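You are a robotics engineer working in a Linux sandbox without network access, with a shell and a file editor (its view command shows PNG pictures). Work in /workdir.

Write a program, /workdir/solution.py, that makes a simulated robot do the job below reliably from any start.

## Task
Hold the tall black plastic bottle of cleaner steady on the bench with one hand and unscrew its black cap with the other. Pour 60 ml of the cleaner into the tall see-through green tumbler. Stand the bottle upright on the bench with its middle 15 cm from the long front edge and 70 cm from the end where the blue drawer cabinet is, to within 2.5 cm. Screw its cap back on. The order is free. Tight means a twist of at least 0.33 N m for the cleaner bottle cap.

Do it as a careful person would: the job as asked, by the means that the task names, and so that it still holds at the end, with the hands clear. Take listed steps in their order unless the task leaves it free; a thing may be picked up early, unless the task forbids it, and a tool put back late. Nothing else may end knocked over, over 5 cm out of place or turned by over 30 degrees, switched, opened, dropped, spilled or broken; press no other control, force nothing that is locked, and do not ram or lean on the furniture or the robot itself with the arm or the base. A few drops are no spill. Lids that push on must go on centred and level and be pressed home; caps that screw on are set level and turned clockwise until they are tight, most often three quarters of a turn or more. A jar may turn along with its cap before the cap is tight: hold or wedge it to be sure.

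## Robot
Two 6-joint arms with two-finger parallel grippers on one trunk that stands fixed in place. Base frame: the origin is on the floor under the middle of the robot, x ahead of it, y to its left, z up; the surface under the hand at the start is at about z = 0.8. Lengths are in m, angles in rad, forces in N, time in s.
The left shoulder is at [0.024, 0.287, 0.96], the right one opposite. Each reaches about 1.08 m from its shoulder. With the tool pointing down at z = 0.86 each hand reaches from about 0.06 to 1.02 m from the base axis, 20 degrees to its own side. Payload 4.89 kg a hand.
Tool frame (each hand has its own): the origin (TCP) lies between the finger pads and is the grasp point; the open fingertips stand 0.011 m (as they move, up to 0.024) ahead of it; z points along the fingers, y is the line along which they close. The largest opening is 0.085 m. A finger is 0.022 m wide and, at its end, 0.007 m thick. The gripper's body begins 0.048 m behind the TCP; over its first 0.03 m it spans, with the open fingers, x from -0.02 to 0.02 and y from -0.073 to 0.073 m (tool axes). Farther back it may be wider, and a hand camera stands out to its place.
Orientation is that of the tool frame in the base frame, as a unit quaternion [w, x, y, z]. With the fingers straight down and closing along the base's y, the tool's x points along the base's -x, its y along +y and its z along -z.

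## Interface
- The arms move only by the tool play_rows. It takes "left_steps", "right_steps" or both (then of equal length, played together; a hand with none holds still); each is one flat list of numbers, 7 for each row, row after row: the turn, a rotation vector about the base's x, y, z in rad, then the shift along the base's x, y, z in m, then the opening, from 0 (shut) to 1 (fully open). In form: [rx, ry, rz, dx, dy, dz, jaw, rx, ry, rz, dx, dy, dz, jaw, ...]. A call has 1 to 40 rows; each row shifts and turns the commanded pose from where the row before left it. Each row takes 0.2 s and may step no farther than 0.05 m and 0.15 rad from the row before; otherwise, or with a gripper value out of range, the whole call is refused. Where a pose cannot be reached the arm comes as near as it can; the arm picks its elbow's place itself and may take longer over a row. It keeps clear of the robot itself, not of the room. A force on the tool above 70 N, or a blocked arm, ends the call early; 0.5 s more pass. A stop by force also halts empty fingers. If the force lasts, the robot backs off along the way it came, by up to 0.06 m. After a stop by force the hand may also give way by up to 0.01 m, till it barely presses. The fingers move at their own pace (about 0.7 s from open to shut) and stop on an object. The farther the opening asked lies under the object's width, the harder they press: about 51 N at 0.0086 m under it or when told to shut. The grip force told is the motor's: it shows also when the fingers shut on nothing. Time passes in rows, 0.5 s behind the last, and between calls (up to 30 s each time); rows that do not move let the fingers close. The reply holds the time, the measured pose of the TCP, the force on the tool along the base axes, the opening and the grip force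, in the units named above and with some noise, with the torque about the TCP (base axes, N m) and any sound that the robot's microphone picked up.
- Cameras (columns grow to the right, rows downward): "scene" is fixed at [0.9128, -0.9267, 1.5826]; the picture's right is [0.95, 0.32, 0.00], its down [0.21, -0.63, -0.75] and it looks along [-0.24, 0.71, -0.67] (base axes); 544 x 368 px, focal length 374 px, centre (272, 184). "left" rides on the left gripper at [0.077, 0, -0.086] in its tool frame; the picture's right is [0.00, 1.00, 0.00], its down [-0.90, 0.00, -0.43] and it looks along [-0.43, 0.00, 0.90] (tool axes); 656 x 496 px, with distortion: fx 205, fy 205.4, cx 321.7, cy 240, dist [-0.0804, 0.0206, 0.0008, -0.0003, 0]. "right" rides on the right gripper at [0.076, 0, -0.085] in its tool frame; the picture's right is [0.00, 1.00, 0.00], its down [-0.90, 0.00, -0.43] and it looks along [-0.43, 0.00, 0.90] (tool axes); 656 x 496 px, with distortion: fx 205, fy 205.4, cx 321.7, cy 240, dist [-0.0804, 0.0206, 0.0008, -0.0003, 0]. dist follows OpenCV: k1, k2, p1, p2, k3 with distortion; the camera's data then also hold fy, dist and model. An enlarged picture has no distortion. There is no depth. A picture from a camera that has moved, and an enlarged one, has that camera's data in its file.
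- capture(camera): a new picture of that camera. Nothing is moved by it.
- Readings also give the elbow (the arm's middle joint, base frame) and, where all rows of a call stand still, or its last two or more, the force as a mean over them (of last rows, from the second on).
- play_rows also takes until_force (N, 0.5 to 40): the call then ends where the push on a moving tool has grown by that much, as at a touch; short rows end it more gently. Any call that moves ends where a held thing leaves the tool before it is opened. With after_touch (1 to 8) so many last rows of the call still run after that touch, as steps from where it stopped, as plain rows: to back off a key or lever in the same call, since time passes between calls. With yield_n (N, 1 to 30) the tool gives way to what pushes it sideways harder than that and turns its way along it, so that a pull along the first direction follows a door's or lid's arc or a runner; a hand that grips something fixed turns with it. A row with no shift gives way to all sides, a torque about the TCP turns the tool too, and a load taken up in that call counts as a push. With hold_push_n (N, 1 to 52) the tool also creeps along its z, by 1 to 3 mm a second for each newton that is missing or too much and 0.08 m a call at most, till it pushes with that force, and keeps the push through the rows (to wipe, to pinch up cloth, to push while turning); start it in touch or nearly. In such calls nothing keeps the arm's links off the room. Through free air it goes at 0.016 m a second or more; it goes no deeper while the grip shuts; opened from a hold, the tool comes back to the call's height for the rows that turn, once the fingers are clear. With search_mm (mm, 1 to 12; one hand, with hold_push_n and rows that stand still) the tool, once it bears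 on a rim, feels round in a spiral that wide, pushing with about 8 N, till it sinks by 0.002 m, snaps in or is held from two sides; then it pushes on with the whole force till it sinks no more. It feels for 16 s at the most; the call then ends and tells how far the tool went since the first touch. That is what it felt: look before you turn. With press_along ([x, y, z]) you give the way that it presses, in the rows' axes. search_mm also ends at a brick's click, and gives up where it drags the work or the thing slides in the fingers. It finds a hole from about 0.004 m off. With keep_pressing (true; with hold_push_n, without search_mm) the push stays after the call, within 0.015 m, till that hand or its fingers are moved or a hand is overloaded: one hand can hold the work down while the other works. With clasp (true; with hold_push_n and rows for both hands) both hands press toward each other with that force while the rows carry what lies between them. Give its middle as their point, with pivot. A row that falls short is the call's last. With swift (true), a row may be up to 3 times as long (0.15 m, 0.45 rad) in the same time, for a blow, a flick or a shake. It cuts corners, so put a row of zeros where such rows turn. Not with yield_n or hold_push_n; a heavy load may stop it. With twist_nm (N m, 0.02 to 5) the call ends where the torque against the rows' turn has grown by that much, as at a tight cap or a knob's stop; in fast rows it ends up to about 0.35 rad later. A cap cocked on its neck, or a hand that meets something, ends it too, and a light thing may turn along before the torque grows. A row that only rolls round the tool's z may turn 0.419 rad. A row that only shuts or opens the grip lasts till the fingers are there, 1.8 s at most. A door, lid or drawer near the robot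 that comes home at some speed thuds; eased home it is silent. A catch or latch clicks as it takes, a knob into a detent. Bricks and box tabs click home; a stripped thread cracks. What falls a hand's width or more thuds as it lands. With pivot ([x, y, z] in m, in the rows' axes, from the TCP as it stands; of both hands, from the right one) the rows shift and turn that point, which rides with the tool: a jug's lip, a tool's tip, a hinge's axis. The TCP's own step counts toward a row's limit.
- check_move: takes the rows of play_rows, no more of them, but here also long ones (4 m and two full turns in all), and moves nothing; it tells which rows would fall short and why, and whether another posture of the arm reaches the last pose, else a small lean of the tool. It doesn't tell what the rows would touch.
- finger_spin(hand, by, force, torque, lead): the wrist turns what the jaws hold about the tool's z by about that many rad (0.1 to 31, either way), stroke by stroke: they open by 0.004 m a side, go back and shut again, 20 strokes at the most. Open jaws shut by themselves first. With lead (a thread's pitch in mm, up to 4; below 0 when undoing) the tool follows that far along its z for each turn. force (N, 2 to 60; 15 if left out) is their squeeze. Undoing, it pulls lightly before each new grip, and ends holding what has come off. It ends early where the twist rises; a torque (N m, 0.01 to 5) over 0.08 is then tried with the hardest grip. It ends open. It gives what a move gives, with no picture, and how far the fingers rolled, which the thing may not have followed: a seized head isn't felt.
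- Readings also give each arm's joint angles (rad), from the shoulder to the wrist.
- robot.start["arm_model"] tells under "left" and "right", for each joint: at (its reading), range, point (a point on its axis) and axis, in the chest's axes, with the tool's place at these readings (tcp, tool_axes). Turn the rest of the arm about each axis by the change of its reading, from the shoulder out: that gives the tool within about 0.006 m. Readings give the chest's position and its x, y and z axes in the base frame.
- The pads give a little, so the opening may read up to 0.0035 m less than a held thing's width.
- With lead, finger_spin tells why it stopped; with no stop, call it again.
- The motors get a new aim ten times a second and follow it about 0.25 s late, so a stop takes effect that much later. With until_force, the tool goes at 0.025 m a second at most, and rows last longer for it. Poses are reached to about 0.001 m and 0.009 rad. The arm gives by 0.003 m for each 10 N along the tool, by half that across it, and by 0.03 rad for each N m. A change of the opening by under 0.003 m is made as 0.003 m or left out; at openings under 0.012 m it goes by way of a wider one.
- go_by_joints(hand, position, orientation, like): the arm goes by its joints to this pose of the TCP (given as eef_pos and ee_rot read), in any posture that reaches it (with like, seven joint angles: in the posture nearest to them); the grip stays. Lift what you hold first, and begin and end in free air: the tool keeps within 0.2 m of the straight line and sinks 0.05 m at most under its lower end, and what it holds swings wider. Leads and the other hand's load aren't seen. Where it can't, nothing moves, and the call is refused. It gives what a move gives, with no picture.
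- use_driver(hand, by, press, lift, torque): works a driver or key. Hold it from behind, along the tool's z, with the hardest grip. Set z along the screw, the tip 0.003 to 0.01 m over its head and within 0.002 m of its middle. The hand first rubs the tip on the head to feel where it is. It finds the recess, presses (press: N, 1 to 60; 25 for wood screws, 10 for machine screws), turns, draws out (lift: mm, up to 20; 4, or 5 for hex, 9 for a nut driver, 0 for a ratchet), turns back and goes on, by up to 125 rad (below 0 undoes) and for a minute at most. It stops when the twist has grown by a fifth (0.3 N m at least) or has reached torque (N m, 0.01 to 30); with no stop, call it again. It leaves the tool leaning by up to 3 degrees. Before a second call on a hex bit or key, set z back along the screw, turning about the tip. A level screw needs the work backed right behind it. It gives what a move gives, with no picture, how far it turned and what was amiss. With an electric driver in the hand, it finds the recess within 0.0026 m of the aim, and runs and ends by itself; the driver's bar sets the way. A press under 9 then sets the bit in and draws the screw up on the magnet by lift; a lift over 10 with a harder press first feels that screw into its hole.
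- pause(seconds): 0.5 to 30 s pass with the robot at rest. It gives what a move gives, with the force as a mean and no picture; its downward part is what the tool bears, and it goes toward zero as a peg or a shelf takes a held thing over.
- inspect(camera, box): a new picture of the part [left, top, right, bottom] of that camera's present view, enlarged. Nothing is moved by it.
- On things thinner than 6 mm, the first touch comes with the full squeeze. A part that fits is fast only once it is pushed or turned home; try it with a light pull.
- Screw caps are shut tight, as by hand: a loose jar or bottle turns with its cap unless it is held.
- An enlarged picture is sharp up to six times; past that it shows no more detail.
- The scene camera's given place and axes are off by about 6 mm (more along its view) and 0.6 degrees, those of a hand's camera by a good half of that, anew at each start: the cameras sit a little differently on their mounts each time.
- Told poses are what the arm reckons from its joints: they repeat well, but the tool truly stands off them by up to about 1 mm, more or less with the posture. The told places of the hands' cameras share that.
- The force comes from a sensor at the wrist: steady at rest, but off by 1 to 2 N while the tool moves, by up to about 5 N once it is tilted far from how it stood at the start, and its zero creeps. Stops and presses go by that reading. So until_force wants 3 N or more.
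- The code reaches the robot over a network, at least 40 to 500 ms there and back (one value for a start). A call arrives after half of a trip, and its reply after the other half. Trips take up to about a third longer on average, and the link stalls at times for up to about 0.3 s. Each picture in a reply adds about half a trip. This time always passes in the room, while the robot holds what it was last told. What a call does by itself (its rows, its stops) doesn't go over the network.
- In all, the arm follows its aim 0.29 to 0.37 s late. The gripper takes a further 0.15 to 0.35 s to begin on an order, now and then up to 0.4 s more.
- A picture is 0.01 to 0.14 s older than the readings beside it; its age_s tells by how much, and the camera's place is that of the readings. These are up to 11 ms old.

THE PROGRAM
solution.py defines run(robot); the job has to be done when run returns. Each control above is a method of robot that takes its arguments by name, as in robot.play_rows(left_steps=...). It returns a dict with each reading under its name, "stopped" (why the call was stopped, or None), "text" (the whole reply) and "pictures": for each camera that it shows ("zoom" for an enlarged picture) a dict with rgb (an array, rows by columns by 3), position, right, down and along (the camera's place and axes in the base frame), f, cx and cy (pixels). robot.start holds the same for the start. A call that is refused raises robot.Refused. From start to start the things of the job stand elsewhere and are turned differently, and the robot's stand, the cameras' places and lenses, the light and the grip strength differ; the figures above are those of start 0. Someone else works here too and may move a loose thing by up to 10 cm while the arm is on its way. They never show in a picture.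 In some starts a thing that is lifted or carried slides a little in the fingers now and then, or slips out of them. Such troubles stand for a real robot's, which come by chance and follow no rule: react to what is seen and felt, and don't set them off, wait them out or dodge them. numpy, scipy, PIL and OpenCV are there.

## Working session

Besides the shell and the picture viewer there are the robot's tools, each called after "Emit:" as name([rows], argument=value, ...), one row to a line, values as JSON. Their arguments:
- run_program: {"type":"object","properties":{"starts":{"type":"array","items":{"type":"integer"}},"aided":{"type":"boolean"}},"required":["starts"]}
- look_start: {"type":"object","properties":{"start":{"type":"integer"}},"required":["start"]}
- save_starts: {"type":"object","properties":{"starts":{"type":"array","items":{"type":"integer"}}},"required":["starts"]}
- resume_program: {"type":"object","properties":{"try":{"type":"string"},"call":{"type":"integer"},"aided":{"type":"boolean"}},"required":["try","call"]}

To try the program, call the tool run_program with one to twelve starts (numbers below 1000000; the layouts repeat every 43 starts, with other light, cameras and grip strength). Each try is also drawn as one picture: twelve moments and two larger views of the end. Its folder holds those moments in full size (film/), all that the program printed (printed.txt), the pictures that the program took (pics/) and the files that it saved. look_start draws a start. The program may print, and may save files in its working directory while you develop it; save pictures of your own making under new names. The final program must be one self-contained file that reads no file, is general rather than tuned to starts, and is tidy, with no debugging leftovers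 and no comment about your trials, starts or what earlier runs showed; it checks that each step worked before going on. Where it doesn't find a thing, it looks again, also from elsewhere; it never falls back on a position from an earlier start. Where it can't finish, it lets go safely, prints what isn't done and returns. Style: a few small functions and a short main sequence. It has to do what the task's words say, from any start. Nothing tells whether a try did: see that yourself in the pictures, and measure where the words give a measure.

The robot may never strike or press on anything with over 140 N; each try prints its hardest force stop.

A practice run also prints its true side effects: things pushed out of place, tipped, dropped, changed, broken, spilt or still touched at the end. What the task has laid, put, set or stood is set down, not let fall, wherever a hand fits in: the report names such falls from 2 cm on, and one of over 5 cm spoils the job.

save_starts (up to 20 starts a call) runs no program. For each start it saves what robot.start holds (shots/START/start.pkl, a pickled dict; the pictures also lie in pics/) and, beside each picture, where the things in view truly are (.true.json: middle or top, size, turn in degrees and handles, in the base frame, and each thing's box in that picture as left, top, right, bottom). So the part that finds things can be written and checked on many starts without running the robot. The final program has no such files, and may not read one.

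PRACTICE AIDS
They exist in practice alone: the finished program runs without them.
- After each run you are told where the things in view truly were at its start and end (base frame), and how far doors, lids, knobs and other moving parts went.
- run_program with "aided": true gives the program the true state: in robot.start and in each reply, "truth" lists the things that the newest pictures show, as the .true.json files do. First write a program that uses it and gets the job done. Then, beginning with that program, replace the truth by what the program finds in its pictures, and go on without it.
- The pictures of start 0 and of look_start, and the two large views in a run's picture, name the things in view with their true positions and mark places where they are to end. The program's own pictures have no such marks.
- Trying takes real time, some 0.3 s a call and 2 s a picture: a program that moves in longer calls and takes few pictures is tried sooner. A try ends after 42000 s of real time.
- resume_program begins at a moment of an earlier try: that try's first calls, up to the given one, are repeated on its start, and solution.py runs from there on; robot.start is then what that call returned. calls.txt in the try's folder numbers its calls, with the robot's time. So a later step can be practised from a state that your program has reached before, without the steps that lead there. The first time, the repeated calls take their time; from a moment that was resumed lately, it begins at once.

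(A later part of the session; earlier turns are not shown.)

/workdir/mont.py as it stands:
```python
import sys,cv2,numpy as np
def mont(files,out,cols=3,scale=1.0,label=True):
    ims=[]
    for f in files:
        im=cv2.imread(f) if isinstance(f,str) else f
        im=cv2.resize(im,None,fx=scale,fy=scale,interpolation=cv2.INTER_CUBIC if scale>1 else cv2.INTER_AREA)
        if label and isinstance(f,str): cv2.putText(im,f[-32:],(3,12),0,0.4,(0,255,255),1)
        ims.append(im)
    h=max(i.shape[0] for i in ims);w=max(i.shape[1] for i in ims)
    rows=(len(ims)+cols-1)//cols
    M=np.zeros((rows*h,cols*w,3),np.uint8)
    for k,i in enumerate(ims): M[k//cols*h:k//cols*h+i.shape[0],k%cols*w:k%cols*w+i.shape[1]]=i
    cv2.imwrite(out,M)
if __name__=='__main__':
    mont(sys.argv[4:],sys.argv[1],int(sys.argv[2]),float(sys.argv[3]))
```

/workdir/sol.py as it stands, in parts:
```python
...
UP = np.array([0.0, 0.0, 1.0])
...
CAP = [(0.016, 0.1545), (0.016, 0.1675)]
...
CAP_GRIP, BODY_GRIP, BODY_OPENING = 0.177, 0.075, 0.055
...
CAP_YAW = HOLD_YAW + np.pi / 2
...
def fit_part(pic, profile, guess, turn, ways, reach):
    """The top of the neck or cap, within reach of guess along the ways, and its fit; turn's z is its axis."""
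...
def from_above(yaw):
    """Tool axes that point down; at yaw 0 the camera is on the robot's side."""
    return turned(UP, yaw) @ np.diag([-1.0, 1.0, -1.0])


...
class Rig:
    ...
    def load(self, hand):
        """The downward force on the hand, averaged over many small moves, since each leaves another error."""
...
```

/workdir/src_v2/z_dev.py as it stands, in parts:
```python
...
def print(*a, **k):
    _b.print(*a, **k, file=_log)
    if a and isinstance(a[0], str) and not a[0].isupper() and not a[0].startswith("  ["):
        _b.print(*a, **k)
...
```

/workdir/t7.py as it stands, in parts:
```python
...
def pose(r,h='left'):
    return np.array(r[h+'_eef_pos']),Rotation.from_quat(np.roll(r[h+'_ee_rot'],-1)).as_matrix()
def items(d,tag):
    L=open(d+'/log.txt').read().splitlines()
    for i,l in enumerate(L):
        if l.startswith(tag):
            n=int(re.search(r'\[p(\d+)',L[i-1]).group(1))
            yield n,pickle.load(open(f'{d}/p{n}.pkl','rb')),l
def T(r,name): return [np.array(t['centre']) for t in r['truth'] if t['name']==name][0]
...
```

```bash
cd /workdir && cat src/b_vision.py src/c_vision2.py
```

```text
# ---------------------------------------------------------------- pictures

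def project(pic, points):
    """Pixels (..., 2) of base-frame points; what the lens cannot see gets NaN."""
    rel = np.asarray(points) - pic["position"]
    depth = rel @ pic["along"]
    depth = np.where(depth > 0.01, depth, np.nan)
    x, y = rel @ pic["right"] / depth, rel @ pic["down"] / depth
    k1, k2, p1, p2, k3 = pic.get("dist", np.zeros(5))
    r2 = x * x + y * y
    gain = np.where(r2 < 6, 1 + r2 * (k1 + r2 * (k2 + r2 * k3)), np.nan)
    u = x * gain + 2 * p1 * x * y + p2 * (r2 + 2 * x * x)
    v = y * gain + 2 * p2 * x * y + p1 * (r2 + 2 * y * y)
    return np.stack([pic["cx"] + pic["f"] * u, pic["cy"] + pic.get("fy", pic["f"]) * v], -1)


def sample(image, pixels):
    """Values of a one-channel image at pixels (..., 2); NaN outside it."""
    pixels = np.nan_to_num(pixels, nan=-9.0)
    return map_coordinates(image, [pixels[..., 1], pixels[..., 0]], order=1, cval=np.nan)


def logs(pic, blur):
    """The smoothed red, green and blue planes on a log scale, where light and colour cast only add."""
    return np.log(gaussian_filter(pic["rgb"].astype(np.float32), (blur, blur, 0)) + 8).transpose(2, 0, 1)


def pixels_per_mm(pic, point):
    return pic["f"] / max((point - pic["position"]) @ pic["along"], 0.05) / 1000


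def at_height(point, z):
    return np.array([point[0], point[1], z])


def plane(centre, half, step):
    """A level square grid of points round centre; rows go along x, columns along y."""
    ticks = np.arange(-half, half + step / 2, step)
    x, y = np.meshgrid(ticks, ticks, indexing="ij")
    return np.asarray(centre) + np.stack([x, y, 0 * x], -1)


def circle(radius, count=48):
    angle = np.arange(count) * 2 * np.pi / count
    return radius * np.stack([np.cos(angle), np.sin(angle), 0 * angle], -1)


def drum(centre, radius, below=0.0, above=0.0):
    """Points on an upright drum round centre."""
    return np.vstack([centre + circle(radius, 12) + height * UP for height in (-below, above)])


def ring_normals(pixels):
    """Outward unit normals of closed curves (..., points, 2)."""
    normals = (np.roll(pixels, -1, -2) - np.roll(pixels, 1, -2))[..., ::-1] * [1, -1]
    across = pixels - np.roll(pixels, pixels.shape[-2] // 2, -2)
    sense = np.sign(np.nansum(normals * across, (-2, -1), keepdims=True))
    return sense * normals / np.linalg.norm(normals, axis=-1, keepdims=True)


def peaks(scores, grid, count, apart):
    """The grid points of the highest local maxima, best first."""
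    top = np.flatnonzero(scores == cv2.dilate(scores, np.ones((2 * apart + 1,) * 2, np.uint8)))
    return grid.reshape(-1, 3)[top[np.argsort(-scores.ravel()[top])[:count]]]


def climb(score, start):
    """The local maximum of score within millimetres of start, and its value."""
    simplex = np.vstack([start, start + 0.001 * np.eye(len(start))])
    best = minimize(lambda x: -score(x), start, method="Nelder-Mead",
                    options=dict(initial_simplex=simplex, xatol=5e-5, fatol=1e-3, maxfev=150))
    return best.x, -best.fun


# ---------------------------------------------------------------- the bench

def wood_map(pic, grid):
    """1 where the grid shows orange wood, 0 where it shows something else, NaN out of view."""
    red, _, blue = logs(pic, 1.0)
    warmth = sample(red - blue, project(pic, grid))
    seen = np.isfinite(warmth)
    scaled = np.clip(warmth[seen] * 150, 0, 255).astype(np.uint8)
    split = cv2.threshold(scaled, 0, 1, cv2.THRESH_OTSU)[0] / 150
    return np.where(seen, warmth > split, np.nan)


def wood_starts(wood, grid, run=12):
    """In each column, the first point where a run of other things gives way to a run of wood."""
    sums = np.lib.stride_tricks.sliding_window_view(wood, run, axis=0).mean(-1)
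    rise = np.nan_to_num(sums[run:] - sums[:-run])
    points = []
    for column in np.flatnonzero(rise.max(0) > 0.9):
        first = np.argmax(rise[:, column] > 0.9)
        row = first + np.argmax(rise[first:first + run, column]) + run
        points.append((grid[row, column, :2] + grid[row - 1, column, :2]) / 2)
    return np.reshape(points, (-1, 2))


def straight_edge(points, inward, least):
    """The line that most points lie on as (normal, offset), with the normal near inward; or None."""
    if len(points) < least:
        return None
    angles = np.arctan2(inward[1], inward[0]) + np.linspace(-0.4, 0.4, 161)
    normals = np.stack([np.cos(angles), np.sin(angles)], -1)
    away = normals @ points.T
    near = np.abs(away - np.median(away, 1, keepdims=True)) < 0.004
    on = points[near[near.sum(1).argmax()]]
    if len(on) < max(least, 0.5 * len(points)):
        return None
    normal = np.linalg.svd(on - on.mean(0), full_matrices=False)[2][1]
    normal *= np.sign(normal @ inward)
    return normal, normal @ on.mean(0)


def front_edge(pic):
    grid = plane([0.45, pic["position"][1], BENCH_Z], 0.3, 0.002)
    return straight_edge(wood_starts(wood_map(pic, grid), grid), [1, 0], 80)


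def end_edge(pic, front):
    """The bench's right-hand end, where the drawer cabinet is, taken along the bare front planks."""
    grid = plane([0.5, pic["position"][1], BENCH_Z], 0.4, 0.002)
    points = wood_starts(wood_map(pic, grid).T, grid.transpose(1, 0, 2))
    behind = points @ front[0] - front[1]
    points = points[(behind > 0.01) & (behind < 0.2)]
    inward = np.array([-front[0][1], front[0][0]])
    edge = straight_edge(points, inward, 35)
    return edge and (inward, np.median(points @ inward))


# ---------------------------------------------------------------- the bottle

OUTLINE_POINTS = 90


def outline(pic, profile, foot, turn=np.eye(3)):
    """Points round the outline of a convex turned shape, relative to its foot, and their outward pixel normals."""
    points = np.vstack([circle(radius) + height * UP for radius, height in profile]) @ turn.T
    pixels = project(pic, foot + points)
    if not np.isfinite(pixels).all():
        return np.zeros((0, 3)), np.zeros((0, 2))
    hull = cv2.convexHull(pixels.astype(np.float32), returnPoints=False)[:, 0]
    hull = np.append(hull, hull[0])
    length = np.append(0, np.cumsum(np.linalg.norm(np.diff(pixels[hull], axis=0), axis=1)))
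    ticks = np.linspace(0, length[-1], OUTLINE_POINTS, endpoint=False)
    points = np.stack([np.interp(ticks, length, points[hull, k]) for k in range(3)], -1)
    return points, ring_normals(project(pic, foot + points))


def darker_inside(pic, gray, points, normals, gap):
    """For each outline point, by how much the picture steps from dark within to light without."""
    pixels = project(pic, points)
    return np.maximum(np.nan_to_num(sample(gray, pixels + gap * normals) - sample(gray, pixels - gap * normals)), 0)


def outline_score(pic, places, shape, size):
    """Up to 1: how well a dark shape's outline fits at each of the places, to within size pixels."""
    steps = darker_inside(pic, logs(pic, 0.7 * size).mean(0), places[:, None] + shape[0], shape[1], 1.5 * size)
    return np.tanh(1.5 * steps).sum(-1) / OUTLINE_POINTS


def spot_bottle(pics):
    """Places where every picture shows the black of the bottle's upper body, best first."""
    grid = plane([0.62, 0, BENCH_Z + 0.115], 0.42, 0.006)
    votes = []
    for pic in pics:
        gray = logs(pic, 0.7).mean(0)
        dark = np.nan_to_num(np.clip(np.median(gray) - sample(gray, project(pic, grid)), -0.3, 1.2))
        votes.append(gaussian_filter(dark, 3) - 0.8 * gaussian_filter(dark, 10))
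    return peaks(np.min(votes, 0) + np.mean(votes, 0), grid, 4, 10)


def fit_bottle(pic, top, guess, reach):
    """The foot of the bottle, with CAP or NECK on top, within reach of guess; and how well its outline fits."""
    foot = at_height(guess, BENCH_Z)
    scale = pic["f"] / np.linalg.norm(foot + 0.12 * UP - pic["position"])
    for half, step in ((reach, 0.006), (0.012, 0.002), (0.003, 0.0005)):
        feet = plane(foot, half, step).reshape(-1, 3)
        scores = outline_score(pic, feet, outline(pic, BODY + top, foot), max(1.0, 0.6 * step * scale))
        foot = feet[scores.argmax()]
    return foot, scores.max()


def fit_part(pic, profile, guess, turn, ways, reach):
    """The top of the neck or cap, within reach of guess along the ways, and its fit; turn's z is its axis."""
    def sharpness(shift):
        return np.sum(darker_inside(pic, gray, guess + shift @ ways + shape[0], shape[1], 0.25 * scale) ** 0.7)

    shape = outline(pic, [(radius, height - profile[-1][1]) for radius, height in profile], guess, turn)
    scale = pixels_per_mm(pic, guess)
    ticks = np.arange(-reach, reach + 1e-4, 0.0015)
    shifts = np.stack(np.meshgrid(*[ticks] * len(ways)), -1).reshape(-1, len(ways))
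    scores = outline_score(pic, guess + shifts @ ways, shape, 0.8 * scale)
    gray = gaussian_filter(pic["rgb"].mean(-1), 0.15 * scale)
    best, sight = shifts[np.argsort(-scores)[:4]], ways @ (guess - pic["position"])
    starts = [*best, *(best[0] + part * sight for part in (-0.15, -0.1, -0.05, 0.05))]
    shift, _ = max((climb(sharpness, start) for start in starts), key=lambda fit: fit[1])
    return guess + shift @ ways, scores.max()

# ---------------------------------------------------------------- the tumbler

def rim_score(pic, gray, centres, gap):
    """Up to 1: how clearly a thin pale level ring of the tumbler's size shows round each of the centres."""
    pixels = project(pic, centres[..., None, :] + circle(RIM_RADIUS))
    normals = gap * ring_normals(pixels)
    ridge = sample(gray, pixels) - np.maximum(sample(gray, pixels + normals), sample(gray, pixels - normals))
    return np.tanh(4 * np.maximum(np.nan_to_num(ridge), -0.05)).mean(-1)


def spot_rims(pic, middle, reach, count):
    """The likeliest rims at the tumbler's height within reach of middle, best first."""
    middle = at_height(middle, BENCH_Z + RIM_HEIGHT)
    scale = pixels_per_mm(pic, middle)
    gray = logs(pic, max(0.7, scale)).mean(0)
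    grid = plane(middle, reach, 0.002)
    return peaks(np.array([rim_score(pic, gray, row, max(2.0, 3 * scale)) for row in grid]), grid, count, 8)


def fit_rim(pic, guess, reach):
    """The middle of the rim within reach of guess, in three dimensions, and how clearly it shows."""
    guess = spot_rims(pic, guess, reach, 1)[0]
    scale = pixels_per_mm(pic, guess)
    sight = (guess - pic["position"]) / np.linalg.norm(guess - pic["position"])
    starts = np.arange(-0.016, 0.0161, 0.002)[:, None, None, None] * sight + plane(guess, 0.004, 0.001)
    starts = starts.reshape(-1, 3)
    gray, gap = logs(pic, max(0.7, 0.45 * scale)).mean(0), max(2.0, 1.6 * scale)
    return climb(lambda centre: rim_score(pic, gray, centre, gap), starts[rim_score(pic, gray, starts, gap).argmax()])


def align_rim(pic, rim):
    """The known rim, shifted a little across the line of sight to where this picture shows it."""
    scale = pixels_per_mm(pic, rim)
    across = np.cross(UP, rim - pic["position"])
    ticks = np.arange(-0.003, 0.0031, 0.00025)
    rims = (rim + ticks[:, None, None] * across / np.linalg.norm(across) + ticks[:, None] * UP).reshape(-1, 3)
    return rims[rim_score(pic, logs(pic, 0.3 * scale).mean(0), rims, 1.3 * scale).argmax()]


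def greenness(pic, rim):
    """How much greener the tumbler's wall is than its colourless rim."""
    red, green, _ = logs(pic, 1.0)
    wall = rim + np.vstack([circle(0.01) - depth * UP for depth in (0.02, 0.03, 0.04)])
    tint = [np.nanmedian(sample(green - red, project(pic, p))) for p in (wall, rim + circle(RIM_RADIUS))]
    return tint[0] - tint[1]


def inner_radius(depth):
    (low, floor), (high, top) = TUMBLER_INSIDE
    return low + (high - low) * depth / (top - floor)


def millilitres(depth):
    low, high = inner_radius(0), inner_radius(depth)
    return 1e6 * np.pi * depth * (low * low + low * high + high * high) / 3


def read_level(pic, rim):
    """The amount in the tumbler, from the pale disc of its surface; None if none shows above the stained foot."""
    depths = np.arange(0.018, 0.08, 0.0002)
    heights = depths + TUMBLER_INSIDE[0][1] - RIM_HEIGHT
    discs = inner_radius(depths)[:, None, None] * circle(1, 120) + heights[:, None, None] * UP
    pixels, scale = project(pic, align_rim(pic, rim) + discs), pixels_per_mm(pic, rim)
    gray, outward = logs(pic, 0.3 * scale).mean(0), 0.5 * scale * ring_normals(pixels)
    scores = np.tanh(np.nan_to_num(sample(gray, pixels - outward) - sample(gray, pixels + outward)) / 0.06).mean(1)
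    print("LEVEL", millilitres(depths[scores.argmax()]), scores.max(), rim, align_rim(pic, rim) - rim)
    return millilitres(depths[scores.argmax()]) if scores.max() > 0.3 else None
```

```bash
cd /workdir && cat src/d_flow.py src/z_dev.py ed.py rep.py lv.py pv.py
```

```text
# ---------------------------------------------------------------- how the bottle pours

def bottle_radius(height):
    return np.interp(height, *np.transpose(BODY + NECK[1:])[::-1])


def held_volume(tilt, head):
    """The amount in the bottle at this tilt when its surface stands head above the lip."""
    height = np.linspace(0.002, BOTTLE_HEIGHT, 82)
    radius = bottle_radius(height) - WALL
    wet = (np.asarray(head)[..., None] + (height[-1] - height) * np.cos(tilt)) / np.sin(tilt) - radius[-1]
    part = np.clip(wet / radius, -1, 1)
    area = radius ** 2 * (np.arccos(-part) + part * np.sqrt(1 - part ** 2))
    return 1e6 * area.mean(-1) * (height[-1] - height[0])


def solve(rising, value, low, high):
    """Where between low and high a rising function reaches value, or comes nearest to it."""
    value = np.clip(value, rising(low), rising(high))
    return brentq(lambda x: rising(x) - value, low, high, xtol=1e-3 * (high - low) / 4)


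def tilt_for(volume, head):
    """The tilt at which that amount stands head above the lip."""
    return solve(lambda tilt: -held_volume(tilt, head), -volume, 0.5, 1.9)


def outflow(volume, tilts):
    """The amount that runs over the lip while the bottle takes one tilt a row."""
    heads, step = np.linspace(0, 0.02, 21), 0.04
    times = np.arange(0, ROW_TIME * (len(tilts) - 1), step)
    left = volume
    for tilt in np.interp(times, ROW_TIME * np.arange(len(tilts)), tilts):
        left -= step * WEIR * np.interp(left, held_volume(tilt, heads), heads) ** 2
    return volume - left


def plan_dip(volume, rest, wanted):
    """The tilts, one a row, of a brisk dip from rest and back that pours the wanted amount."""
    def dip(tilt, hold):
        return np.concatenate([rest + ramp * (tilt - rest), [tilt] * hold, rest + ramp[-2::-1] * (tilt - rest)])

    brisk = tilt_for(volume - wanted / 2, BRISK_HEAD)
    ramp = np.linspace(0, 1, int((brisk + 0.02 - rest) / 0.14) + 2)
    hold = next((rows for rows in range(24) if outflow(volume, dip(brisk, rows)) >= wanted), 24)
    return dip(solve(lambda tilt: outflow(volume, dip(tilt, hold)), wanted, rest, brisk + 0.02), hold)


def lip_height(tilt):
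    """How far over the rim the lip has to be for the bottle's shoulder to clear it."""
    down = np.linspace(0, 0.06, 61)
    out = bottle_radius(BOTTLE_HEIGHT - down) - NECK_RADIUS
    back, drop = down * np.sin(tilt) - out * np.cos(tilt), down * np.cos(tilt) + out * np.sin(tilt)
    return drop[back < RIM_RADIUS - LIP_BACK + 0.003].max() + 0.005




# ---- development logging
np.set_printoptions(precision=4, suppress=True, linewidth=200)
import pickle as _pickle, builtins as _b
_log = open("log.txt", "a", buffering=1)
def print(*a, **k):
    _b.print(*a, **k, file=_log)
    if a and isinstance(a[0], str) and not a[0].isupper() and not a[0].startswith("  ["):
        _b.print(*a, **k)
_call = Rig.call
_count = [0]
def _logged(self, name, **arguments):
    reply = _call(self, name, **arguments)
    _count[0] += 1
    if reply.get("stopped"):
        print(f"  [{_count[0]} t={self.now.get('time_s')} {name} stopped: {reply['stopped']}]")
    if "sound" in reply.get("text", "") or "heard" in reply.get("text", ""):
        print(f"  [{_count[0]} SOUND", [l for l in reply["text"].splitlines() if "sound" in l or "heard" in l])
    for cam, pic in (reply.get("pictures") or {}).items():
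        things = {t["name"][-7:]: (t["centre"], t["tilt"]) for t in reply.get("truth", []) if t["name"] in ("cleaner bottle", "cleaner bottle cap", "rinse tumbler")}
        _pickle.dump((pic, {k: v for k, v in self.now.items() if k != "pictures"}), open(f"p{_count[0]}.pkl", "wb"))
        print(f"  [p{_count[0]} t={self.now.get('time_s')} {arguments.get('camera')} {things or ''}]")
    return reply
Rig.call = _logged
def resumed(robot, left=None, right=None):
    start = dict(robot.start)
    start.update(robot.pause(seconds=0.5))
    start["pictures"] = {h: robot.capture(camera=h)["pictures"][h] for h in ("left", "right")}
    robot.start = start
    rig = Rig(robot)
    if left is not None: rig.jaw["left"] = left
    if right is not None: rig.jaw["right"] = right
    return rig
def sub(p,pairs):
    s=open(p).read()
    for a,b in pairs:
        assert s.count(a)==1,(p,a,s.count(a))
        s=s.replace(a,b)
    open(p,'w').write(s)
def between(p,a,b,new):
    s=open(p).read(); i=s.index(a); j=s.index(b,i) if b else len(s)
    open(p,'w').write(s[:i]+new+s[j:])
"""rep.py pattern : short summary of runs"""
import glob,re,sys,numpy as np
for d in sorted(glob.glob(sys.argv[1]),key=lambda s:(s.split('_')[0],int(s.split('start')[1]))):
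    L=open(d+'/log.txt').read()
    f=lambda pat:re.findall(pat,L,re.M)
    v=lambda s:np.round(np.array(s.split(),float)*1000).astype(int).tolist()
    print(d[5:],'dips',[(int(a),int(float(b)),c[:4]) for a,b,c in f(r'^dip: volume (\d+) expected (\S+) level (\S+)')],'stand',[v(s)[:2] for s in f(r'^STAND \[(.*?)\]')],'seat',[(v(a),v(b)) for a,b in f(r'^SEATED \[(.*?)\] \[(.*?)\]')],'spin',f(r'^SPIN .*? (-?\d+\.\d+) \['),'minB',min(float(x) for x in f(r'^BOTTLE .*\] (\S+)')),len(f('^BOTTLE')),'minNEAR',round(min([float(x) for x in f(r'^NEAR .*\] (\S+)')] or [0]),2),f(r'^(?:Taking|Trouble|Not|The ).*'))
"""lv.py out rundirs... : last gauge picture of each run, rectified, with the 60 ml ring (yellow ticks) and the reading"""
from t7 import *
from mont import mont
import re
ims=[]
for d in sys.argv[2:]:
    its=list(items(d,'LEVEL'))
    if not its: continue
    n,(p,r),l=its[-1]
    nums=[float(x) for x in re.findall(r'-?\d+\.?\d*(?:e-?\d+)?',l)]
    ml,score,rim=nums[0],nums[1],np.array(nums[2:5])+np.array(nums[5:8])
    dd=rim-p['position'];dd[2]=0;dd/=np.linalg.norm(dd);rr=np.array([dd[1],-dd[0],0])
    res=0.00025
    U,Z=np.meshgrid(np.arange(-0.032,0.032,res),np.arange(0.012,-0.1,-res))
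    uv=project(p,rim+U[...,None]*rr+Z[...,None]*UP).astype(np.float32)
    im=cv2.remap(p['rgb'][:,:,::-1],uv[...,0],uv[...,1],cv2.INTER_CUBIC)
    im=(255*(im/255.)**0.7).astype(np.uint8)
    for v in (50,60,70):
        dep=solve(millilitres,v,0.01,0.085); z=dep+TUMBLER_INSIDE[0][1]-RIM_HEIGHT
        y=int((0.012-z)/res)
        for x0 in (0,im.shape[1]-22): cv2.line(im,(x0,y),(x0+22,y),(0,255,255) if v==60 else (0,0,255),1)
    cv2.putText(im,f"{d.split('start')[-1]}: {ml:.1f} ({score:.2f})",(3,440),0,0.6,(255,255,255),2)
    ims.append(im)
mont(ims,sys.argv[1],min(6,len(ims)),1.0)
"""pv.py out cols scale spec... ; spec = rundir:TAG:index or rundir:pN"""
from t7 import *
from mont import mont
ims=[]
for spec in sys.argv[4:]:
    d,*k=spec.split(':'); d=glob.glob('runs/'+d.replace('_','_start'))[0]
    if len(k)==1: n=int(k[0][1:]);p,r=pickle.load(open(f'{d}/{k[0]}.pkl','rb'))
    else: n,(p,r),l=list(items(d,k[0].replace('_',' ')))[int(k[1])]
    im=np.ascontiguousarray((255*(p['rgb'][:,:,::-1]/255.)**0.7).astype(np.uint8));cv2.putText(im,f'{spec} p{n}',(3,22),0,0.7,(0,255,255),2);ims.append(im)
mont(ims,sys.argv[1],int(sys.argv[2]),float(sys.argv[3]))
```

```bash
cd /workdir && python3 rep.py 'runs/02[45]_*' ; grep -B6 -A4 SEATED runs/025_start12/log.txt runs/025_start25/log.txt | cut -c1-300; ls runs/025_start12 | head -20; grep -n "search_mm" runs/025_start12/calls.txt | cut -c1-600
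```

```text
runs/025_start12/log.txt-STAND [-0.0028  0.0042  0.    ]
runs/025_start12/log.txt-  [p136 t=257.6 left {' bottle': ([0.48, -0.094, 0.883], 0), 'tumbler': ([0.897, 0.168, 0.846], 0), 'tle cap': ([0.464, -0.161, 1.004], 1)}]
runs/025_start12/log.txt-PART neck [ 0.4777 -0.096   0.967 ] [-0.0011 -0.0038  0.002 ] 0.7978231
runs/025_start12/log.txt-  [p137 t=257.6 left {' bottle': ([0.48, -0.094, 0.883], 0), 'tumbler': ([0.897, 0.168, 0.846], 0), 'tle cap': ([0.464, -0.161, 1.004], 1)}]
runs/025_start12/log.txt-PART cap [ 0.462  -0.1625  1.0062] [ 0.0002  0.0002 -0.0037] 0.4449188
runs/025_start12/log.txt-  [140 t=270.6 play_rows stopped: stopped in row 6 (right hand): it sank and bears again, or is held from two sides; the commanded pose is now the measured one]
runs/025_start12/log.txt:SEATED [ 0.0027 -0.0007 -0.003 ] [ 0.0002  0.0002 -0.0037]
runs/025_start12/log.txt-  [143 t=314.0 finger_spin stopped: the twist at the wrist rose to the torque asked for]
runs/025_start12/log.txt-SPIN the twist at the wrist rose to the torque asked for 6.248 [ 0.4808 -0.0936  0.9782] 0.0481 0.0619
runs/025_start12/log.txt-Done.
--
runs/025_start25/log.txt-BOTTLE [ 0.4826 -0.1901  0.8   ] 0.5517302
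runs/025_start25/log.txt-STAND [-0.0036  0.0064  0.    ]
runs/025_start25/log.txt-  [p169 t=342.9 left {' bottle': ([0.483, -0.19, 0.883], 0), 'tumbler': ([0.897, 0.068, 0.846], 0), 'tle cap': ([0.468, -0.259, 1.0], 0)}]
runs/025_start25/log.txt-PART neck [ 0.4831 -0.1916  0.9665] [-0.     -0.0016  0.0015] 0.804883
runs/025_start25/log.txt-  [p170 t=342.9 left {' bottle': ([0.483, -0.19, 0.883], 0), 'tumbler': ([0.897, 0.068, 0.846], 0), 'tle cap': ([0.468, -0.259, 1.0], 0)}]
runs/025_start25/log.txt-PART cap [ 0.4683 -0.2588  1.0076] [ 0.0011  0.0007 -0.001 ] 0.5500533
runs/025_start25/log.txt:SEATED [ 0.     -0.0001  0.0033] [ 0.0011  0.0007 -0.001 ]
runs/025_start25/log.txt-  [176 t=408.1 finger_spin stopped: the twist at the wrist rose to the torque asked for]
runs/025_start25/log.txt-SPIN the twist at the wrist rose to the torque asked for 6.144 [ 0.4825 -0.1906  0.9753] 0.048 0.0619
runs/025_start25/log.txt-Done.
calls.txt
film
film.png
log.txt
p10.pkl
p100.pkl
p102.pkl
p103.pkl
p109.pkl
p111.pkl
p112.pkl
p114.pkl
p115.pkl
p121.pkl
p129.pkl
p132.pkl
p136.pkl
p137.pkl
p14.pkl
p16.pklTraceback (most recent call last):
  File "/workdir/rep.py", line 7, in <module>
    print(d[5:],'dips',[(int(a),int(float(b)),c[:4]) for a,b,c in f(r'^dip: volume (\d+) expected (\S+) level (\S+)')],'stand',[v(s)[:2] for s in f(r'^STAND \[(.*?)\]')],'seat',[(v(a),v(b)) for a,b in f(r'^SEATED \[(.*?)\] \[(.*?)\]')],'spin',f(r'^SPIN .*? (-?\d+\.\d+) \['),'minB',min(float(x) for x in f(r'^BOTTLE .*\] (\S+)')),len(f('^BOTTLE')),'minNEAR',round(min([float(x) for x in f(r'^NEAR .*\] (\S+)')] or [0]),2),f(r'^(?:Taking|Trouble|Not|The ).*'))
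                                                                                                                                                                                                                                                                                          ~~~^^^^^^^^^^^^^^^^^^^^^^^^^^^^^^^^^^^^^^^^^^^^
ValueError: min() iterable argument is empty
```

```bash
cd /workdir && grep -h "stopped:" runs/02[1-5]_*/log.txt | sed -E 's/\[[0-9]+ t=[0-9.]+ //; s/-?[0-9]+\.?[0-9]*/N/g' | sort | uniq -c | sort -rn | cut -c1-330; cat t7.py; ls *.py x*.py | tr '\n' ' '
```

```text
     36   play_rows stopped: stopped in row N (left hand): the force on the tool changed by as much as was asked; the commanded pose now lies on the row's line, as far along as the tool got]
     23   play_rows stopped: stopped in row N (right hand): the force on the tool changed by as much as was asked; the commanded pose now lies on the row's line, as far along as the tool got]
     20   finger_spin stopped: it has come off its thread and is still held]
     17   finger_spin stopped: the twist at the wrist rose to the torque asked for]
     12   play_rows stopped: stopped in row N (right hand): it sank and bears again, or is held from two sides; the commanded pose is now the measured one]
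      2   play_rows stopped: stopped in row N (right hand): the held thing left the tool; the commanded pose is now the measured one]
from sol import *
import glob,re,pickle,sys
np.set_printoptions(precision=1,suppress=True,linewidth=200)
def pose(r,h='left'):
    return np.array(r[h+'_eef_pos']),Rotation.from_quat(np.roll(r[h+'_ee_rot'],-1)).as_matrix()
def items(d,tag):
    L=open(d+'/log.txt').read().splitlines()
    for i,l in enumerate(L):
        if l.startswith(tag):
            n=int(re.search(r'\[p(\d+)',L[i-1]).group(1))
            yield n,pickle.load(open(f'{d}/p{n}.pkl','rb')),l
def T(r,name): return [np.array(t['centre']) for t in r['truth'] if t['name']==name][0]
def neck2(pic,guess,turn):
    neck = [(radius, height - NECK[1][1]) for radius, height in NECK]
    points, normals = outline(pic, neck, guess, turn)
    scale = pixels_per_mm(pic,guess)
    gray=gaussian_filter(pic['rgb'].astype(np.float32).mean(-1),0.15*scale)
    def score(m):
        px=project(pic,m+points)
        return np.nan_to_num(sample(gray,px+0.25*scale*normals)-sample(gray,px-0.25*scale*normals)).clip(0,None).__pow__(0.7).mean()
    best=max((climb(score,guess+k*(guess-pic['position']),[0.001]*3) for k in (0,-0.05,-0.1)),key=lambda b:b[1])
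    return best
if __name__=='__main__':
  for s in (0,3,5,6,7,8):
    d=f'runs/017_start{s}'
    out=[]
    for n,(p,r),l in list(items(d,'MOUTH'))[:4]:
        here,ax=pose(r);true=T(r,'cleaner bottle')+0.0825*ax[:,0]
        m,sc=fit_neck(p,here+ax@MOUTH,ax[:,[1,2,0]])
        m2,_=neck2(p,m,ax[:,[1,2,0]])
        out.append(np.r_[(m-true)@ax,(m2-true)@ax]*1000)
    print(s,'upright',out[0],'tilted',out[3])
    for n,(p,r),l in list(items(d,'NEAR'))[:3]:
        here,ax=pose(r);true=T(r,'rinse tumbler')+0.046*UP
        m,sc=fit_rim(p,spot_rims(p,true,0.02,1)[0])
        print('    rim',(m-true)@ax*1000,round(sc,2),end='')
    print()
e1.py e2.py e3.py e4.py e5.py e6.py ed.py kin.py lib0.py lv.py mont.py pk.py pv.py reach.py rep.py sol.py solution.py t1.py t10.py t11.py t12.py t13.py t14.py t15.py t16.py t17.py t2.py t3.py t4.py t5.py t6.py t7.py t8.py t9.py tab.py vis.py x1.py x1.py x2.py x2.py x3.py x3.py x4.py x4.py 
```

```bash
cd /workdir && python3 rep.py 'runs/025_*' ; grep -H -B1 SEATED runs/02[1345]_*/log.txt | cut -c1-220; sed -n 138,142p runs/025_start12/calls.txt | cut -c1-400; head -c 1500 runs/025_start12/printed.txt
```

```text
025_start12 dips [(245, 30, '29.8'), (215, 29, '56.9')] stand [[-3, 4]] seat [([3, -1, -3], [0, 0, -4])] spin ['-8.727', '6.248'] minB 0.5185188 8 minNEAR 0.56 []
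025_start13 dips [(191, 30, '41.9'), (166, 17, '57.9')] stand [[-3, 2]] seat [([1, -2, 4], [0, 0, 2])] spin ['-8.552', '6.126'] minB 0.49309638 8 minNEAR 0.59 []
025_start16 dips [(191, 30, '27.8'), (160, 31, '55.5'), (127, 3, '63.1')] stand [[-4, 2]] seat [([2, 0, 2], [3, 2, -4])] spin ['-8.552', '6.126'] minB 0.40763175 9 minNEAR 0.6 []
025_start21 dips [(191, 30, '29.6'), (160, 29, '59.8')] stand [[0, -3]] seat [([1, 0, 3], [1, 1, -1])] spin ['-8.727', '6.266'] minB 0.56460136 8 minNEAR 0.56 []
025_start22 dips [(199, 30, '30.3'), (169, 29, '58.7')] stand [[-4, -2]] seat [([2, 0, 1], [1, 1, -2])] spin ['-8.552', '6.126'] minB 0.57814217 8 minNEAR 0.62 []
025_start23 dips [(259, 30, 'None'), (218, 28, '52.9'), (196, 6, '58.7')] stand [[-1, 0]] seat [([-1, 1, 4], [-2, -1, 1])] spin ['-8.727', '6.056'] minB 0.40011343 8 minNEAR 0.6 []
025_start24 dips [(183, 30, '32.1'), (154, 27, '59.0')] stand [[-1, -5]] seat [([-5, 2, 5], [-1, -1, 1])] spin ['-8.552', '6.126'] minB 0.3342559 12 minNEAR 0.53 ['Taking the bottle again: the right hand lost its hold.']
025_start25 dips [(197, 30, '25.4'), (164, 34, '53.4'), (128, 6, '60.9')] stand [[-1, 2], [-4, 6]] seat [([0, 0, 3], [1, 1, -1])] spin ['-8.552', '6.144'] minB 0.45088044 10 minNEAR 0.6 ["Taking the bottle again: the bottle's neck is not where it should be in the left hand."]
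runs/021_start10/log.txt-PART cap [ 0.5208 -0.3091  1.0068] [ 0.0002  0.0001 -0.0008] 0.5534912
runs/021_start10/log.txt:SEATED [-0.0008  0.      0.004 ] [ 0.0002  0.0001 -0.0008]
--
runs/021_start11/log.txt-  [139 t=292.8 play_rows stopped: stopped in row 6 (right hand): it sank and bears again, or is held from two sides; the commanded pose is now the measured one]
runs/021_start11/log.txt:SEATED [ 0.0001 -0.0004  0.0038] [0.0001 0.0001 0.0002]
--
runs/021_start14/log.txt-  [126 t=272.2 play_rows stopped: stopped in row 6 (right hand): it sank and bears again, or is held from two sides; the commanded pose is now the measured one]
runs/021_start14/log.txt:SEATED [ 0.0007 -0.0005  0.0036] [ 0.002   0.0013 -0.0008]
--
runs/021_start15/log.txt-  [156 t=275.8 play_rows stopped: stopped in row 6 (right hand): it sank and bears again, or is held from two sides; the commanded pose is now the measured one]
runs/021_start15/log.txt:SEATED [ 0.001  -0.0004  0.004 ] [0.0005 0.0003 0.0002]
--
runs/021_start17/log.txt-PART cap [ 0.4172 -0.1697  1.002 ] [-0.0017 -0.0011 -0.0055] 0.46235538
runs/021_start17/log.txt:SEATED [-0.0028  0.0008 -0.0042] [-0.0017 -0.0011 -0.0055]
--
runs/021_start18/log.txt-  [216 t=413.1 play_rows stopped: stopped in row 6 (right hand): it sank and bears again, or is held from two sides; the commanded pose is now the measured one]
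runs/021_start18/log.txt:SEATED [-0.0001  0.0013  0.003 ] [ 0.0013  0.0009 -0.001 ]
--
runs/021_start19/log.txt-  [128 t=278.5 play_rows stopped: stopped in row 6 (right hand): it sank and bears again, or is held from two sides; the commanded pose is now the measured one]
runs/021_start19/log.txt:SEATED [ 0.0002 -0.0019  0.0008] [ 0.0006  0.0004 -0.0027]
--
runs/021_start20/log.txt-PART cap [ 0.5222 -0.3166  1.0062] [ 0.0009  0.0006 -0.0014] 0.5515135
runs/021_start20/log.txt:SEATED [-0.0002 -0.0055  0.0035] [ 0.0009  0.0006 -0.0014]
--
runs/021_start21/log.txt-PART cap [ 0.4703 -0.1674  1.0077] [0.0011 0.0007 0.0005] 0.5450544
runs/021_start21/log.txt:SEATED [-0.0001 -0.0006  0.0035] [0.0011 0.0007 0.0005]
--
runs/025_start12/log.txt-  [140 t=270.6 play_rows stopped: stopped in row 6 (right hand): it sank and bears again, or is held from two sides; the commanded pose is now the measured one]
runs/025_start12/log.txt:SEATED [ 0.0027 -0.0007 -0.003 ] [ 0.0002  0.0002 -0.0037]
--
runs/025_start13/log.txt-  [139 t=314.7 play_rows stopped: stopped in row 6 (right hand): it sank and bears again, or is held from two sides; the commanded pose is now the measured one]
runs/025_start13/log.txt:SEATED [ 0.0007 -0.0022  0.0038] [0.0002 0.0001 0.002 ]
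--
runs/025_start16/log.txt-  [154 t=297.5 play_rows stopped: stopped in row 6 (right hand): it sank and bears again, or is held from two sides; the commanded pose is now the measured one]
runs/025_start16/log.txt:SEATED [ 0.0018 -0.0001  0.0021] [ 0.0032  0.0021 -0.0038]
--
runs/025_start21/log.txt-  [140 t=275.0 play_rows stopped: stopped in row 6 (right hand): it sank and bears again, or is held from two sides; the commanded pose is now the measured one]
runs/025_start21/log.txt:SEATED [0.0009 0.0001 0.0029] [ 0.0012  0.0008 -0.0008]
--
runs/025_start22/log.txt-  [140 t=262.8 play_rows stopped: stopped in row 6 (right hand): it sank and bears again, or is held from two sides; the commanded pose is now the measured one]
runs/025_start22/log.txt:SEATED [ 0.0019 -0.0004  0.0013] [ 0.0011  0.0007 -0.0024]
--
runs/025_start23/log.txt-  [154 t=297.2 play_rows stopped: stopped in row 6 (right hand): it sank and bears again, or is held from two sides; the commanded pose is now the measured one]
runs/025_start23/log.txt:SEATED [-0.0011  0.0009  0.0041] [-0.0018 -0.0012  0.0008]
--
runs/025_start24/log.txt-  [184 t=337.1 play_rows stopped: stopped in row 6 (right hand): it sank and bears again, or is held from two sides; the commanded pose is now the measured one]
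runs/025_start24/log.txt:SEATED [-0.005   0.0019  0.005 ] [-0.0012 -0.0008  0.0014]
--
runs/025_start25/log.txt-PART cap [ 0.4683 -0.2588  1.0076] [ 0.0011  0.0007 -0.001 ] 0.5500533
runs/025_start25/log.txt:SEATED [ 0.     -0.0001  0.0033] [ 0.0011  0.0007 -0.001 ]
138 260.0 s play_rows
139 261.3 s play_rows
140 270.6 s play_rows
141 271.9 s play_rows
142 272.9 s play_rows
dip: volume 245 expected 30.0 level 29.888352729624895
dip: volume 215 expected 29.6 level 56.90230067455943
Poured 57 ml.
Done.
```

```bash
cd /workdir && mkdir -p v && python3 pv.py v/a.png 3 0.8 025_12:PART_cap:0 025_13:PART_cap:0 025_16:PART_cap:0 025_21:PART_cap:0 025_23:PART_cap:0 025_25:PART_cap:0
```

```text
(no output)
```

View /workdir/v/a.png

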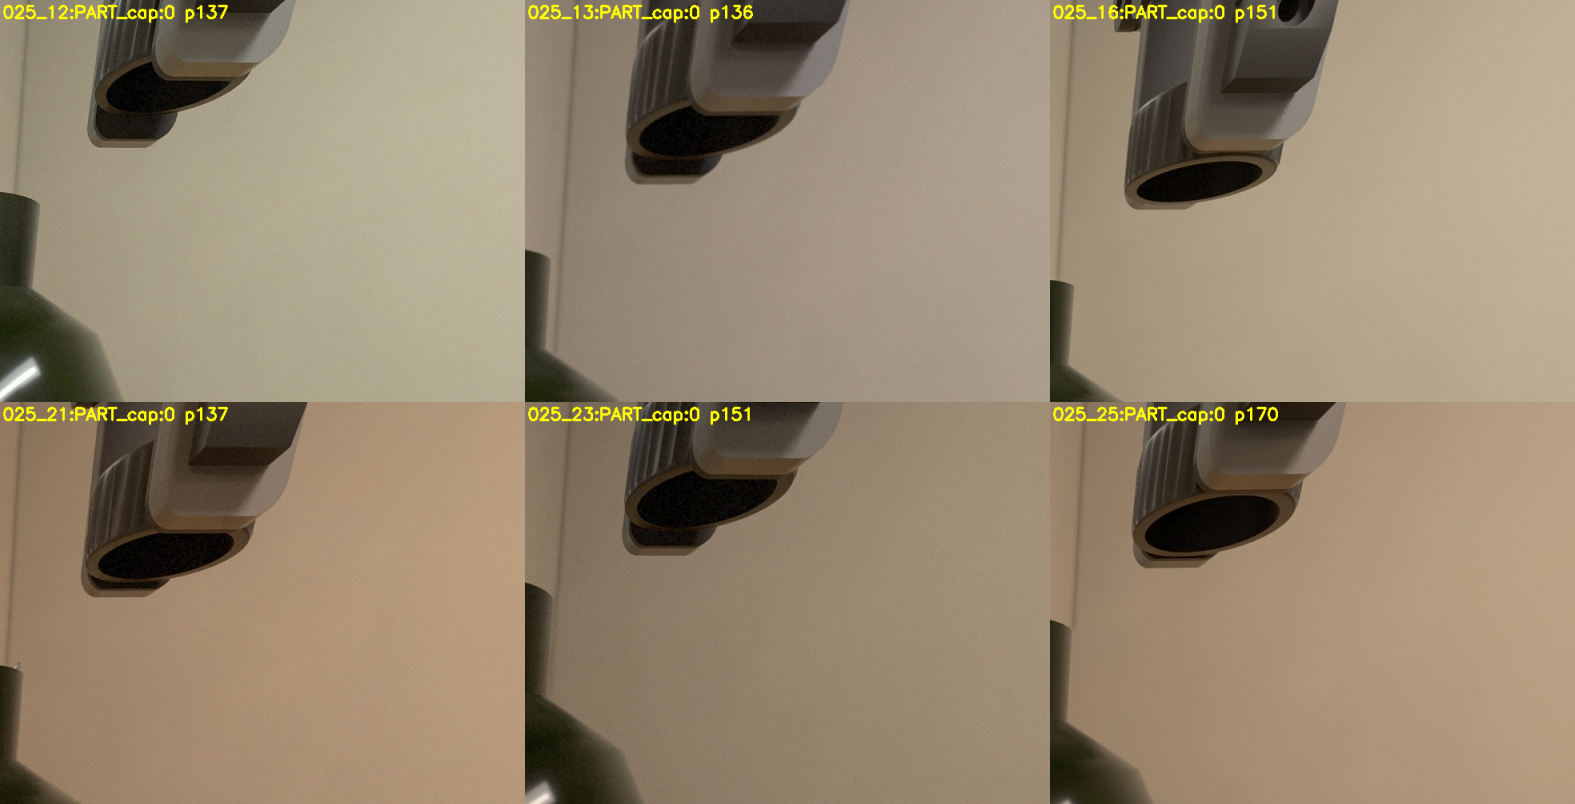

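```bash
cd /workdir && cat > t18.py <<'E'
from t7 import *
ways=from_above(CAP_YAW).T[[0,2]]
for d in sorted(glob.glob('runs/02[15]_*')):
    it=list(items(d,'PART cap'))
    if not it: continue
    n,(p,r),l=it[0]
    nl=list(items(d,'PART neck'))[-1][2]
    err=np.array(re.findall(r'\[(.*?)\]',nl)[1].split(),float)
    error=ways@err@ways
    tcp=pose(r,'right')[0]
    true=T(r,'cleaner bottle cap')
    tslid=true-(tcp+(0.161-CAP_GRIP)*UP)
    top=tcp+(CAP[1][1]-CAP_GRIP)*UP+error
    old=fit_part(p,CAP,top,np.eye(3),ways,0.018)
    out=[]
    for R in (0.013,0.0135,0.014):
        bot=tcp+(CAP[0][1]-CAP_GRIP)*UP+error
        m,sc=fit_part(p,[(R,CAP[0][1])],bot,np.eye(3),ways,0.018)
        out.append(f"{ways@(m-bot)*1000} {sc:.2f}")
    print(d[5:],'true',ways@tslid*1000,'old',ways@(old[0]-top)*1000,'new',*out)
E
python3 t18.py
```

```text
021_start10 true [-0.4  1.1] old [-1.  -3.2] new [ 2.7 -3.4] 0.90 [-0.1 -3.7] 0.94 [-0.1 -3.6] 0.94
021_start11 true [ 0.7 -0.4] old [ 2.2 -5.2] new [ 4.4 -4.7] 0.91 [ 1.3 -4.9] 0.91 [ 3.9 -5.1] 0.88
021_start14 true [0.2 1.1] old [-1.5  2.3] new [-0.1  1.9] 0.92 [-0.8  2.1] 0.88 [-0.2  2.2] 0.87
021_start15 true [0.1 0. ] old [-2.6  7.3] new [-2.5  8.5] 0.95 [-1.4  8. ] 0.92 [-1.8  7.9] 0.91
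021_start17 true [ 1. -3.] old [ 1.  -1.6] new [ 6.1 -6.1] 0.68 [ 2.6 -5.9] 0.68 [ 4.5 -5.8] 0.70
021_start18 true [0.1 0.1] old [ 6.9 -4.7] new [12.9 -8.5] 0.82 [12.9 -8.8] 0.89 [12.3 -8.8] 0.91
021_start19 true [-0.2 -0.7] old [0.1 2.8] new [0.5 3.2] 0.81 [1.1 3.3] 0.77 [1.8 3.1] 0.81
021_start20 true [0.1 0.1] old [-2.8  0.8] new [-2.2  0.7] 0.87 [-2.5  0.8] 0.89 [-0.6  0.8] 0.89
021_start21 true [-0.2 -1.3] old [1.3 1.6] new [1.3 1.8] 0.76 [1.7 1.7] 0.80 [3.3 1.6] 0.84
025_start12 true [ 0.1 -2.7] old [-0.3  3.6] new [ 3.7 -2.7] 0.57 [ 3.2 -2.7] 0.59 [ 2.7 -2.7] 0.60
025_start13 true [-0.2 -1.8] old [-0.2 -2. ] new [ 4.1 -2.6] 0.69 [ 0.3 -2.2] 0.72 [-2.1 -0.9] 0.76
025_start16 true [-0.5  1.7] old [-3.8  3.8] new [-3.6  4.8] 0.90 [-3.4  4.8] 0.85 [-3.2  4.4] 0.80
025_start21 true [ 0.2 -0.1] old [-1.5  0.9] new [-0.9  0.9] 0.90 [1.  0.9] 0.89 [0.1 1.1] 0.87
025_start22 true [-1.   0.3] old [-1.3  2.4] new [2.2 0.4] 0.79 [-0.8  0.3] 0.75 [0.7 0.7] 0.76
025_start23 true [ 0.7 -0.1] old [ 2.2 -0.8] new [ 5.8 -0.8] 0.72 [ 5.9 -1. ] 0.70 [ 6.  -1.3] 0.67
025_start24 true [-0.3  0. ] old [ 1.4 -1.4] new [ 4.2 -1.3] 0.94 [ 0.6 -1.1] 0.94 [ 0.7 -1.1] 0.90
025_start25 true [-0.1  0.7] old [-1.3  1.1] new [1.7 1.2] 0.91 [-1.  1.] 0.92 [0.8 1. ] 0.91
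```

```bash
cd /workdir && cat > t19.py <<'E'
import glob,re,pickle,numpy as np,os
for d in sorted(glob.glob('runs/02[15]_*')+glob.glob('runs/01[789]_*')):
    fs=sorted(glob.glob(d+'/p*.pkl'),key=lambda s:int(re.search(r'p(\d+)\.pkl',s).group(1)))
    first={};moved={}
    for f in fs:
        p,r=pickle.load(open(f,'rb'))
        for t in r.get('truth',[]):
            c=np.array(t.get('centre') or t.get('top'))
            first.setdefault(t['name'],c)
            if np.linalg.norm(c-first[t['name']])>0.008 and t['name'] not in moved: moved[t['name']]=(os.path.basename(f),r['time_s'],np.round(c-first[t['name']],3).tolist())
    print(d[5:],{k:v for k,v in moved.items() if 'cap' not in k})
E
python3 t19.py
```

```text
017_start0 {'cleaner bottle': ('p85.pkl', 157.3, [-0.036, -0.132, 0.001])}
017_start3 {'cleaner bottle': ('p85.pkl', 147.8, [-0.049, -0.146, 0.001])}
017_start4 {'cleaner bottle': ('p85.pkl', 143.9, [-0.062, -0.164, 0.001]), 'small plastic cup': ('p176.pkl', 277.8, [-0.012, 0.009, 0.0])}
017_start5 {'cleaner bottle': ('p85.pkl', 173.2, [-0.016, -0.134, 0.001])}
017_start6 {'cleaner bottle': ('p85.pkl', 155.3, [-0.052, -0.152, 0.001])}
017_start7 {'cleaner bottle': ('p85.pkl', 170.2, [-0.058, -0.144, 0.001])}
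017_start8 {'cleaner bottle': ('p85.pkl', 157.3, [-0.023, -0.168, 0.001])}
017_start9 {'cleaner bottle': ('p83.pkl', 156.0, [-0.011, -0.144, 0.001])}
018_start9 {'cleaner bottle': ('p4.pkl', 179.1, [0.0, 0.0, 0.01])}
019_start9 {}
021_start10 {'cleaner bottle': ('p81.pkl', 135.4, [-0.059, -0.16, 0.0])}
021_start11 {'cleaner bottle': ('p81.pkl', 115.2, [-0.065, -0.137, 0.0])}
021_start12 {'cleaner bottle': ('p81.pkl', 97.7, [-0.004, -0.156, 0.003])}
021_start13 {'cleaner bottle': ('p81.pkl', 124.2, [0.002, -0.146, 0.0])}
021_start14 {'cleaner bottle': ('p79.pkl', 114.3, [-0.005, -0.128, 0.0])}
021_start15 {'cleaner bottle': ('p81.pkl', 89.3, [-0.039, -0.153, 0.0])}
021_start16 {'cleaner bottle': ('p81.pkl', 100.6, [-0.003, -0.14, 0.003])}
021_start17 {'cleaner bottle': ('p87.pkl', 101.5, [-0.075, -0.123, 0.003])}
021_start18 {'cleaner bottle': ('p80.pkl', 113.1, [-0.009, -0.023, 0.0])}
021_start19 {'cleaner bottle': ('p81.pkl', 117.7, [-0.026, -0.125, 0.003])}
021_start20 {'cleaner bottle': ('p81.pkl', 99.0, [-0.033, -0.148, 0.0])}
021_start21 {'cleaner bottle': ('p81.pkl', 102.2, [-0.017, -0.172, 0.0])}
025_start12 {'cleaner bottle': ('p83.pkl', 100.0, [-0.01, -0.145, 0.0])}
025_start13 {'cleaner bottle': ('p83.pkl', 130.5, [0.002, -0.146, 0.0])}
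025_start16 {'cleaner bottle': ('p83.pkl', 104.2, [-0.001, -0.167, 0.0])}
025_start21 {'cleaner bottle': ('p83.pkl', 105.1, [-0.02, -0.172, 0.0])}
025_start22 {'cleaner bottle': ('p83.pkl', 99.5, [-0.013, -0.164, 0.0])}
025_start23 {'cleaner bottle': ('p81.pkl', 100.0, [0.001, -0.148, 0.0])}
025_start24 {'cleaner bottle': ('p127.pkl', 157.7, [-0.021, -0.152, 0.0])}
025_start25 {'cleaner bottle': ('p83.pkl', 106.1, [-0.043, -0.139, 0.0])}
```

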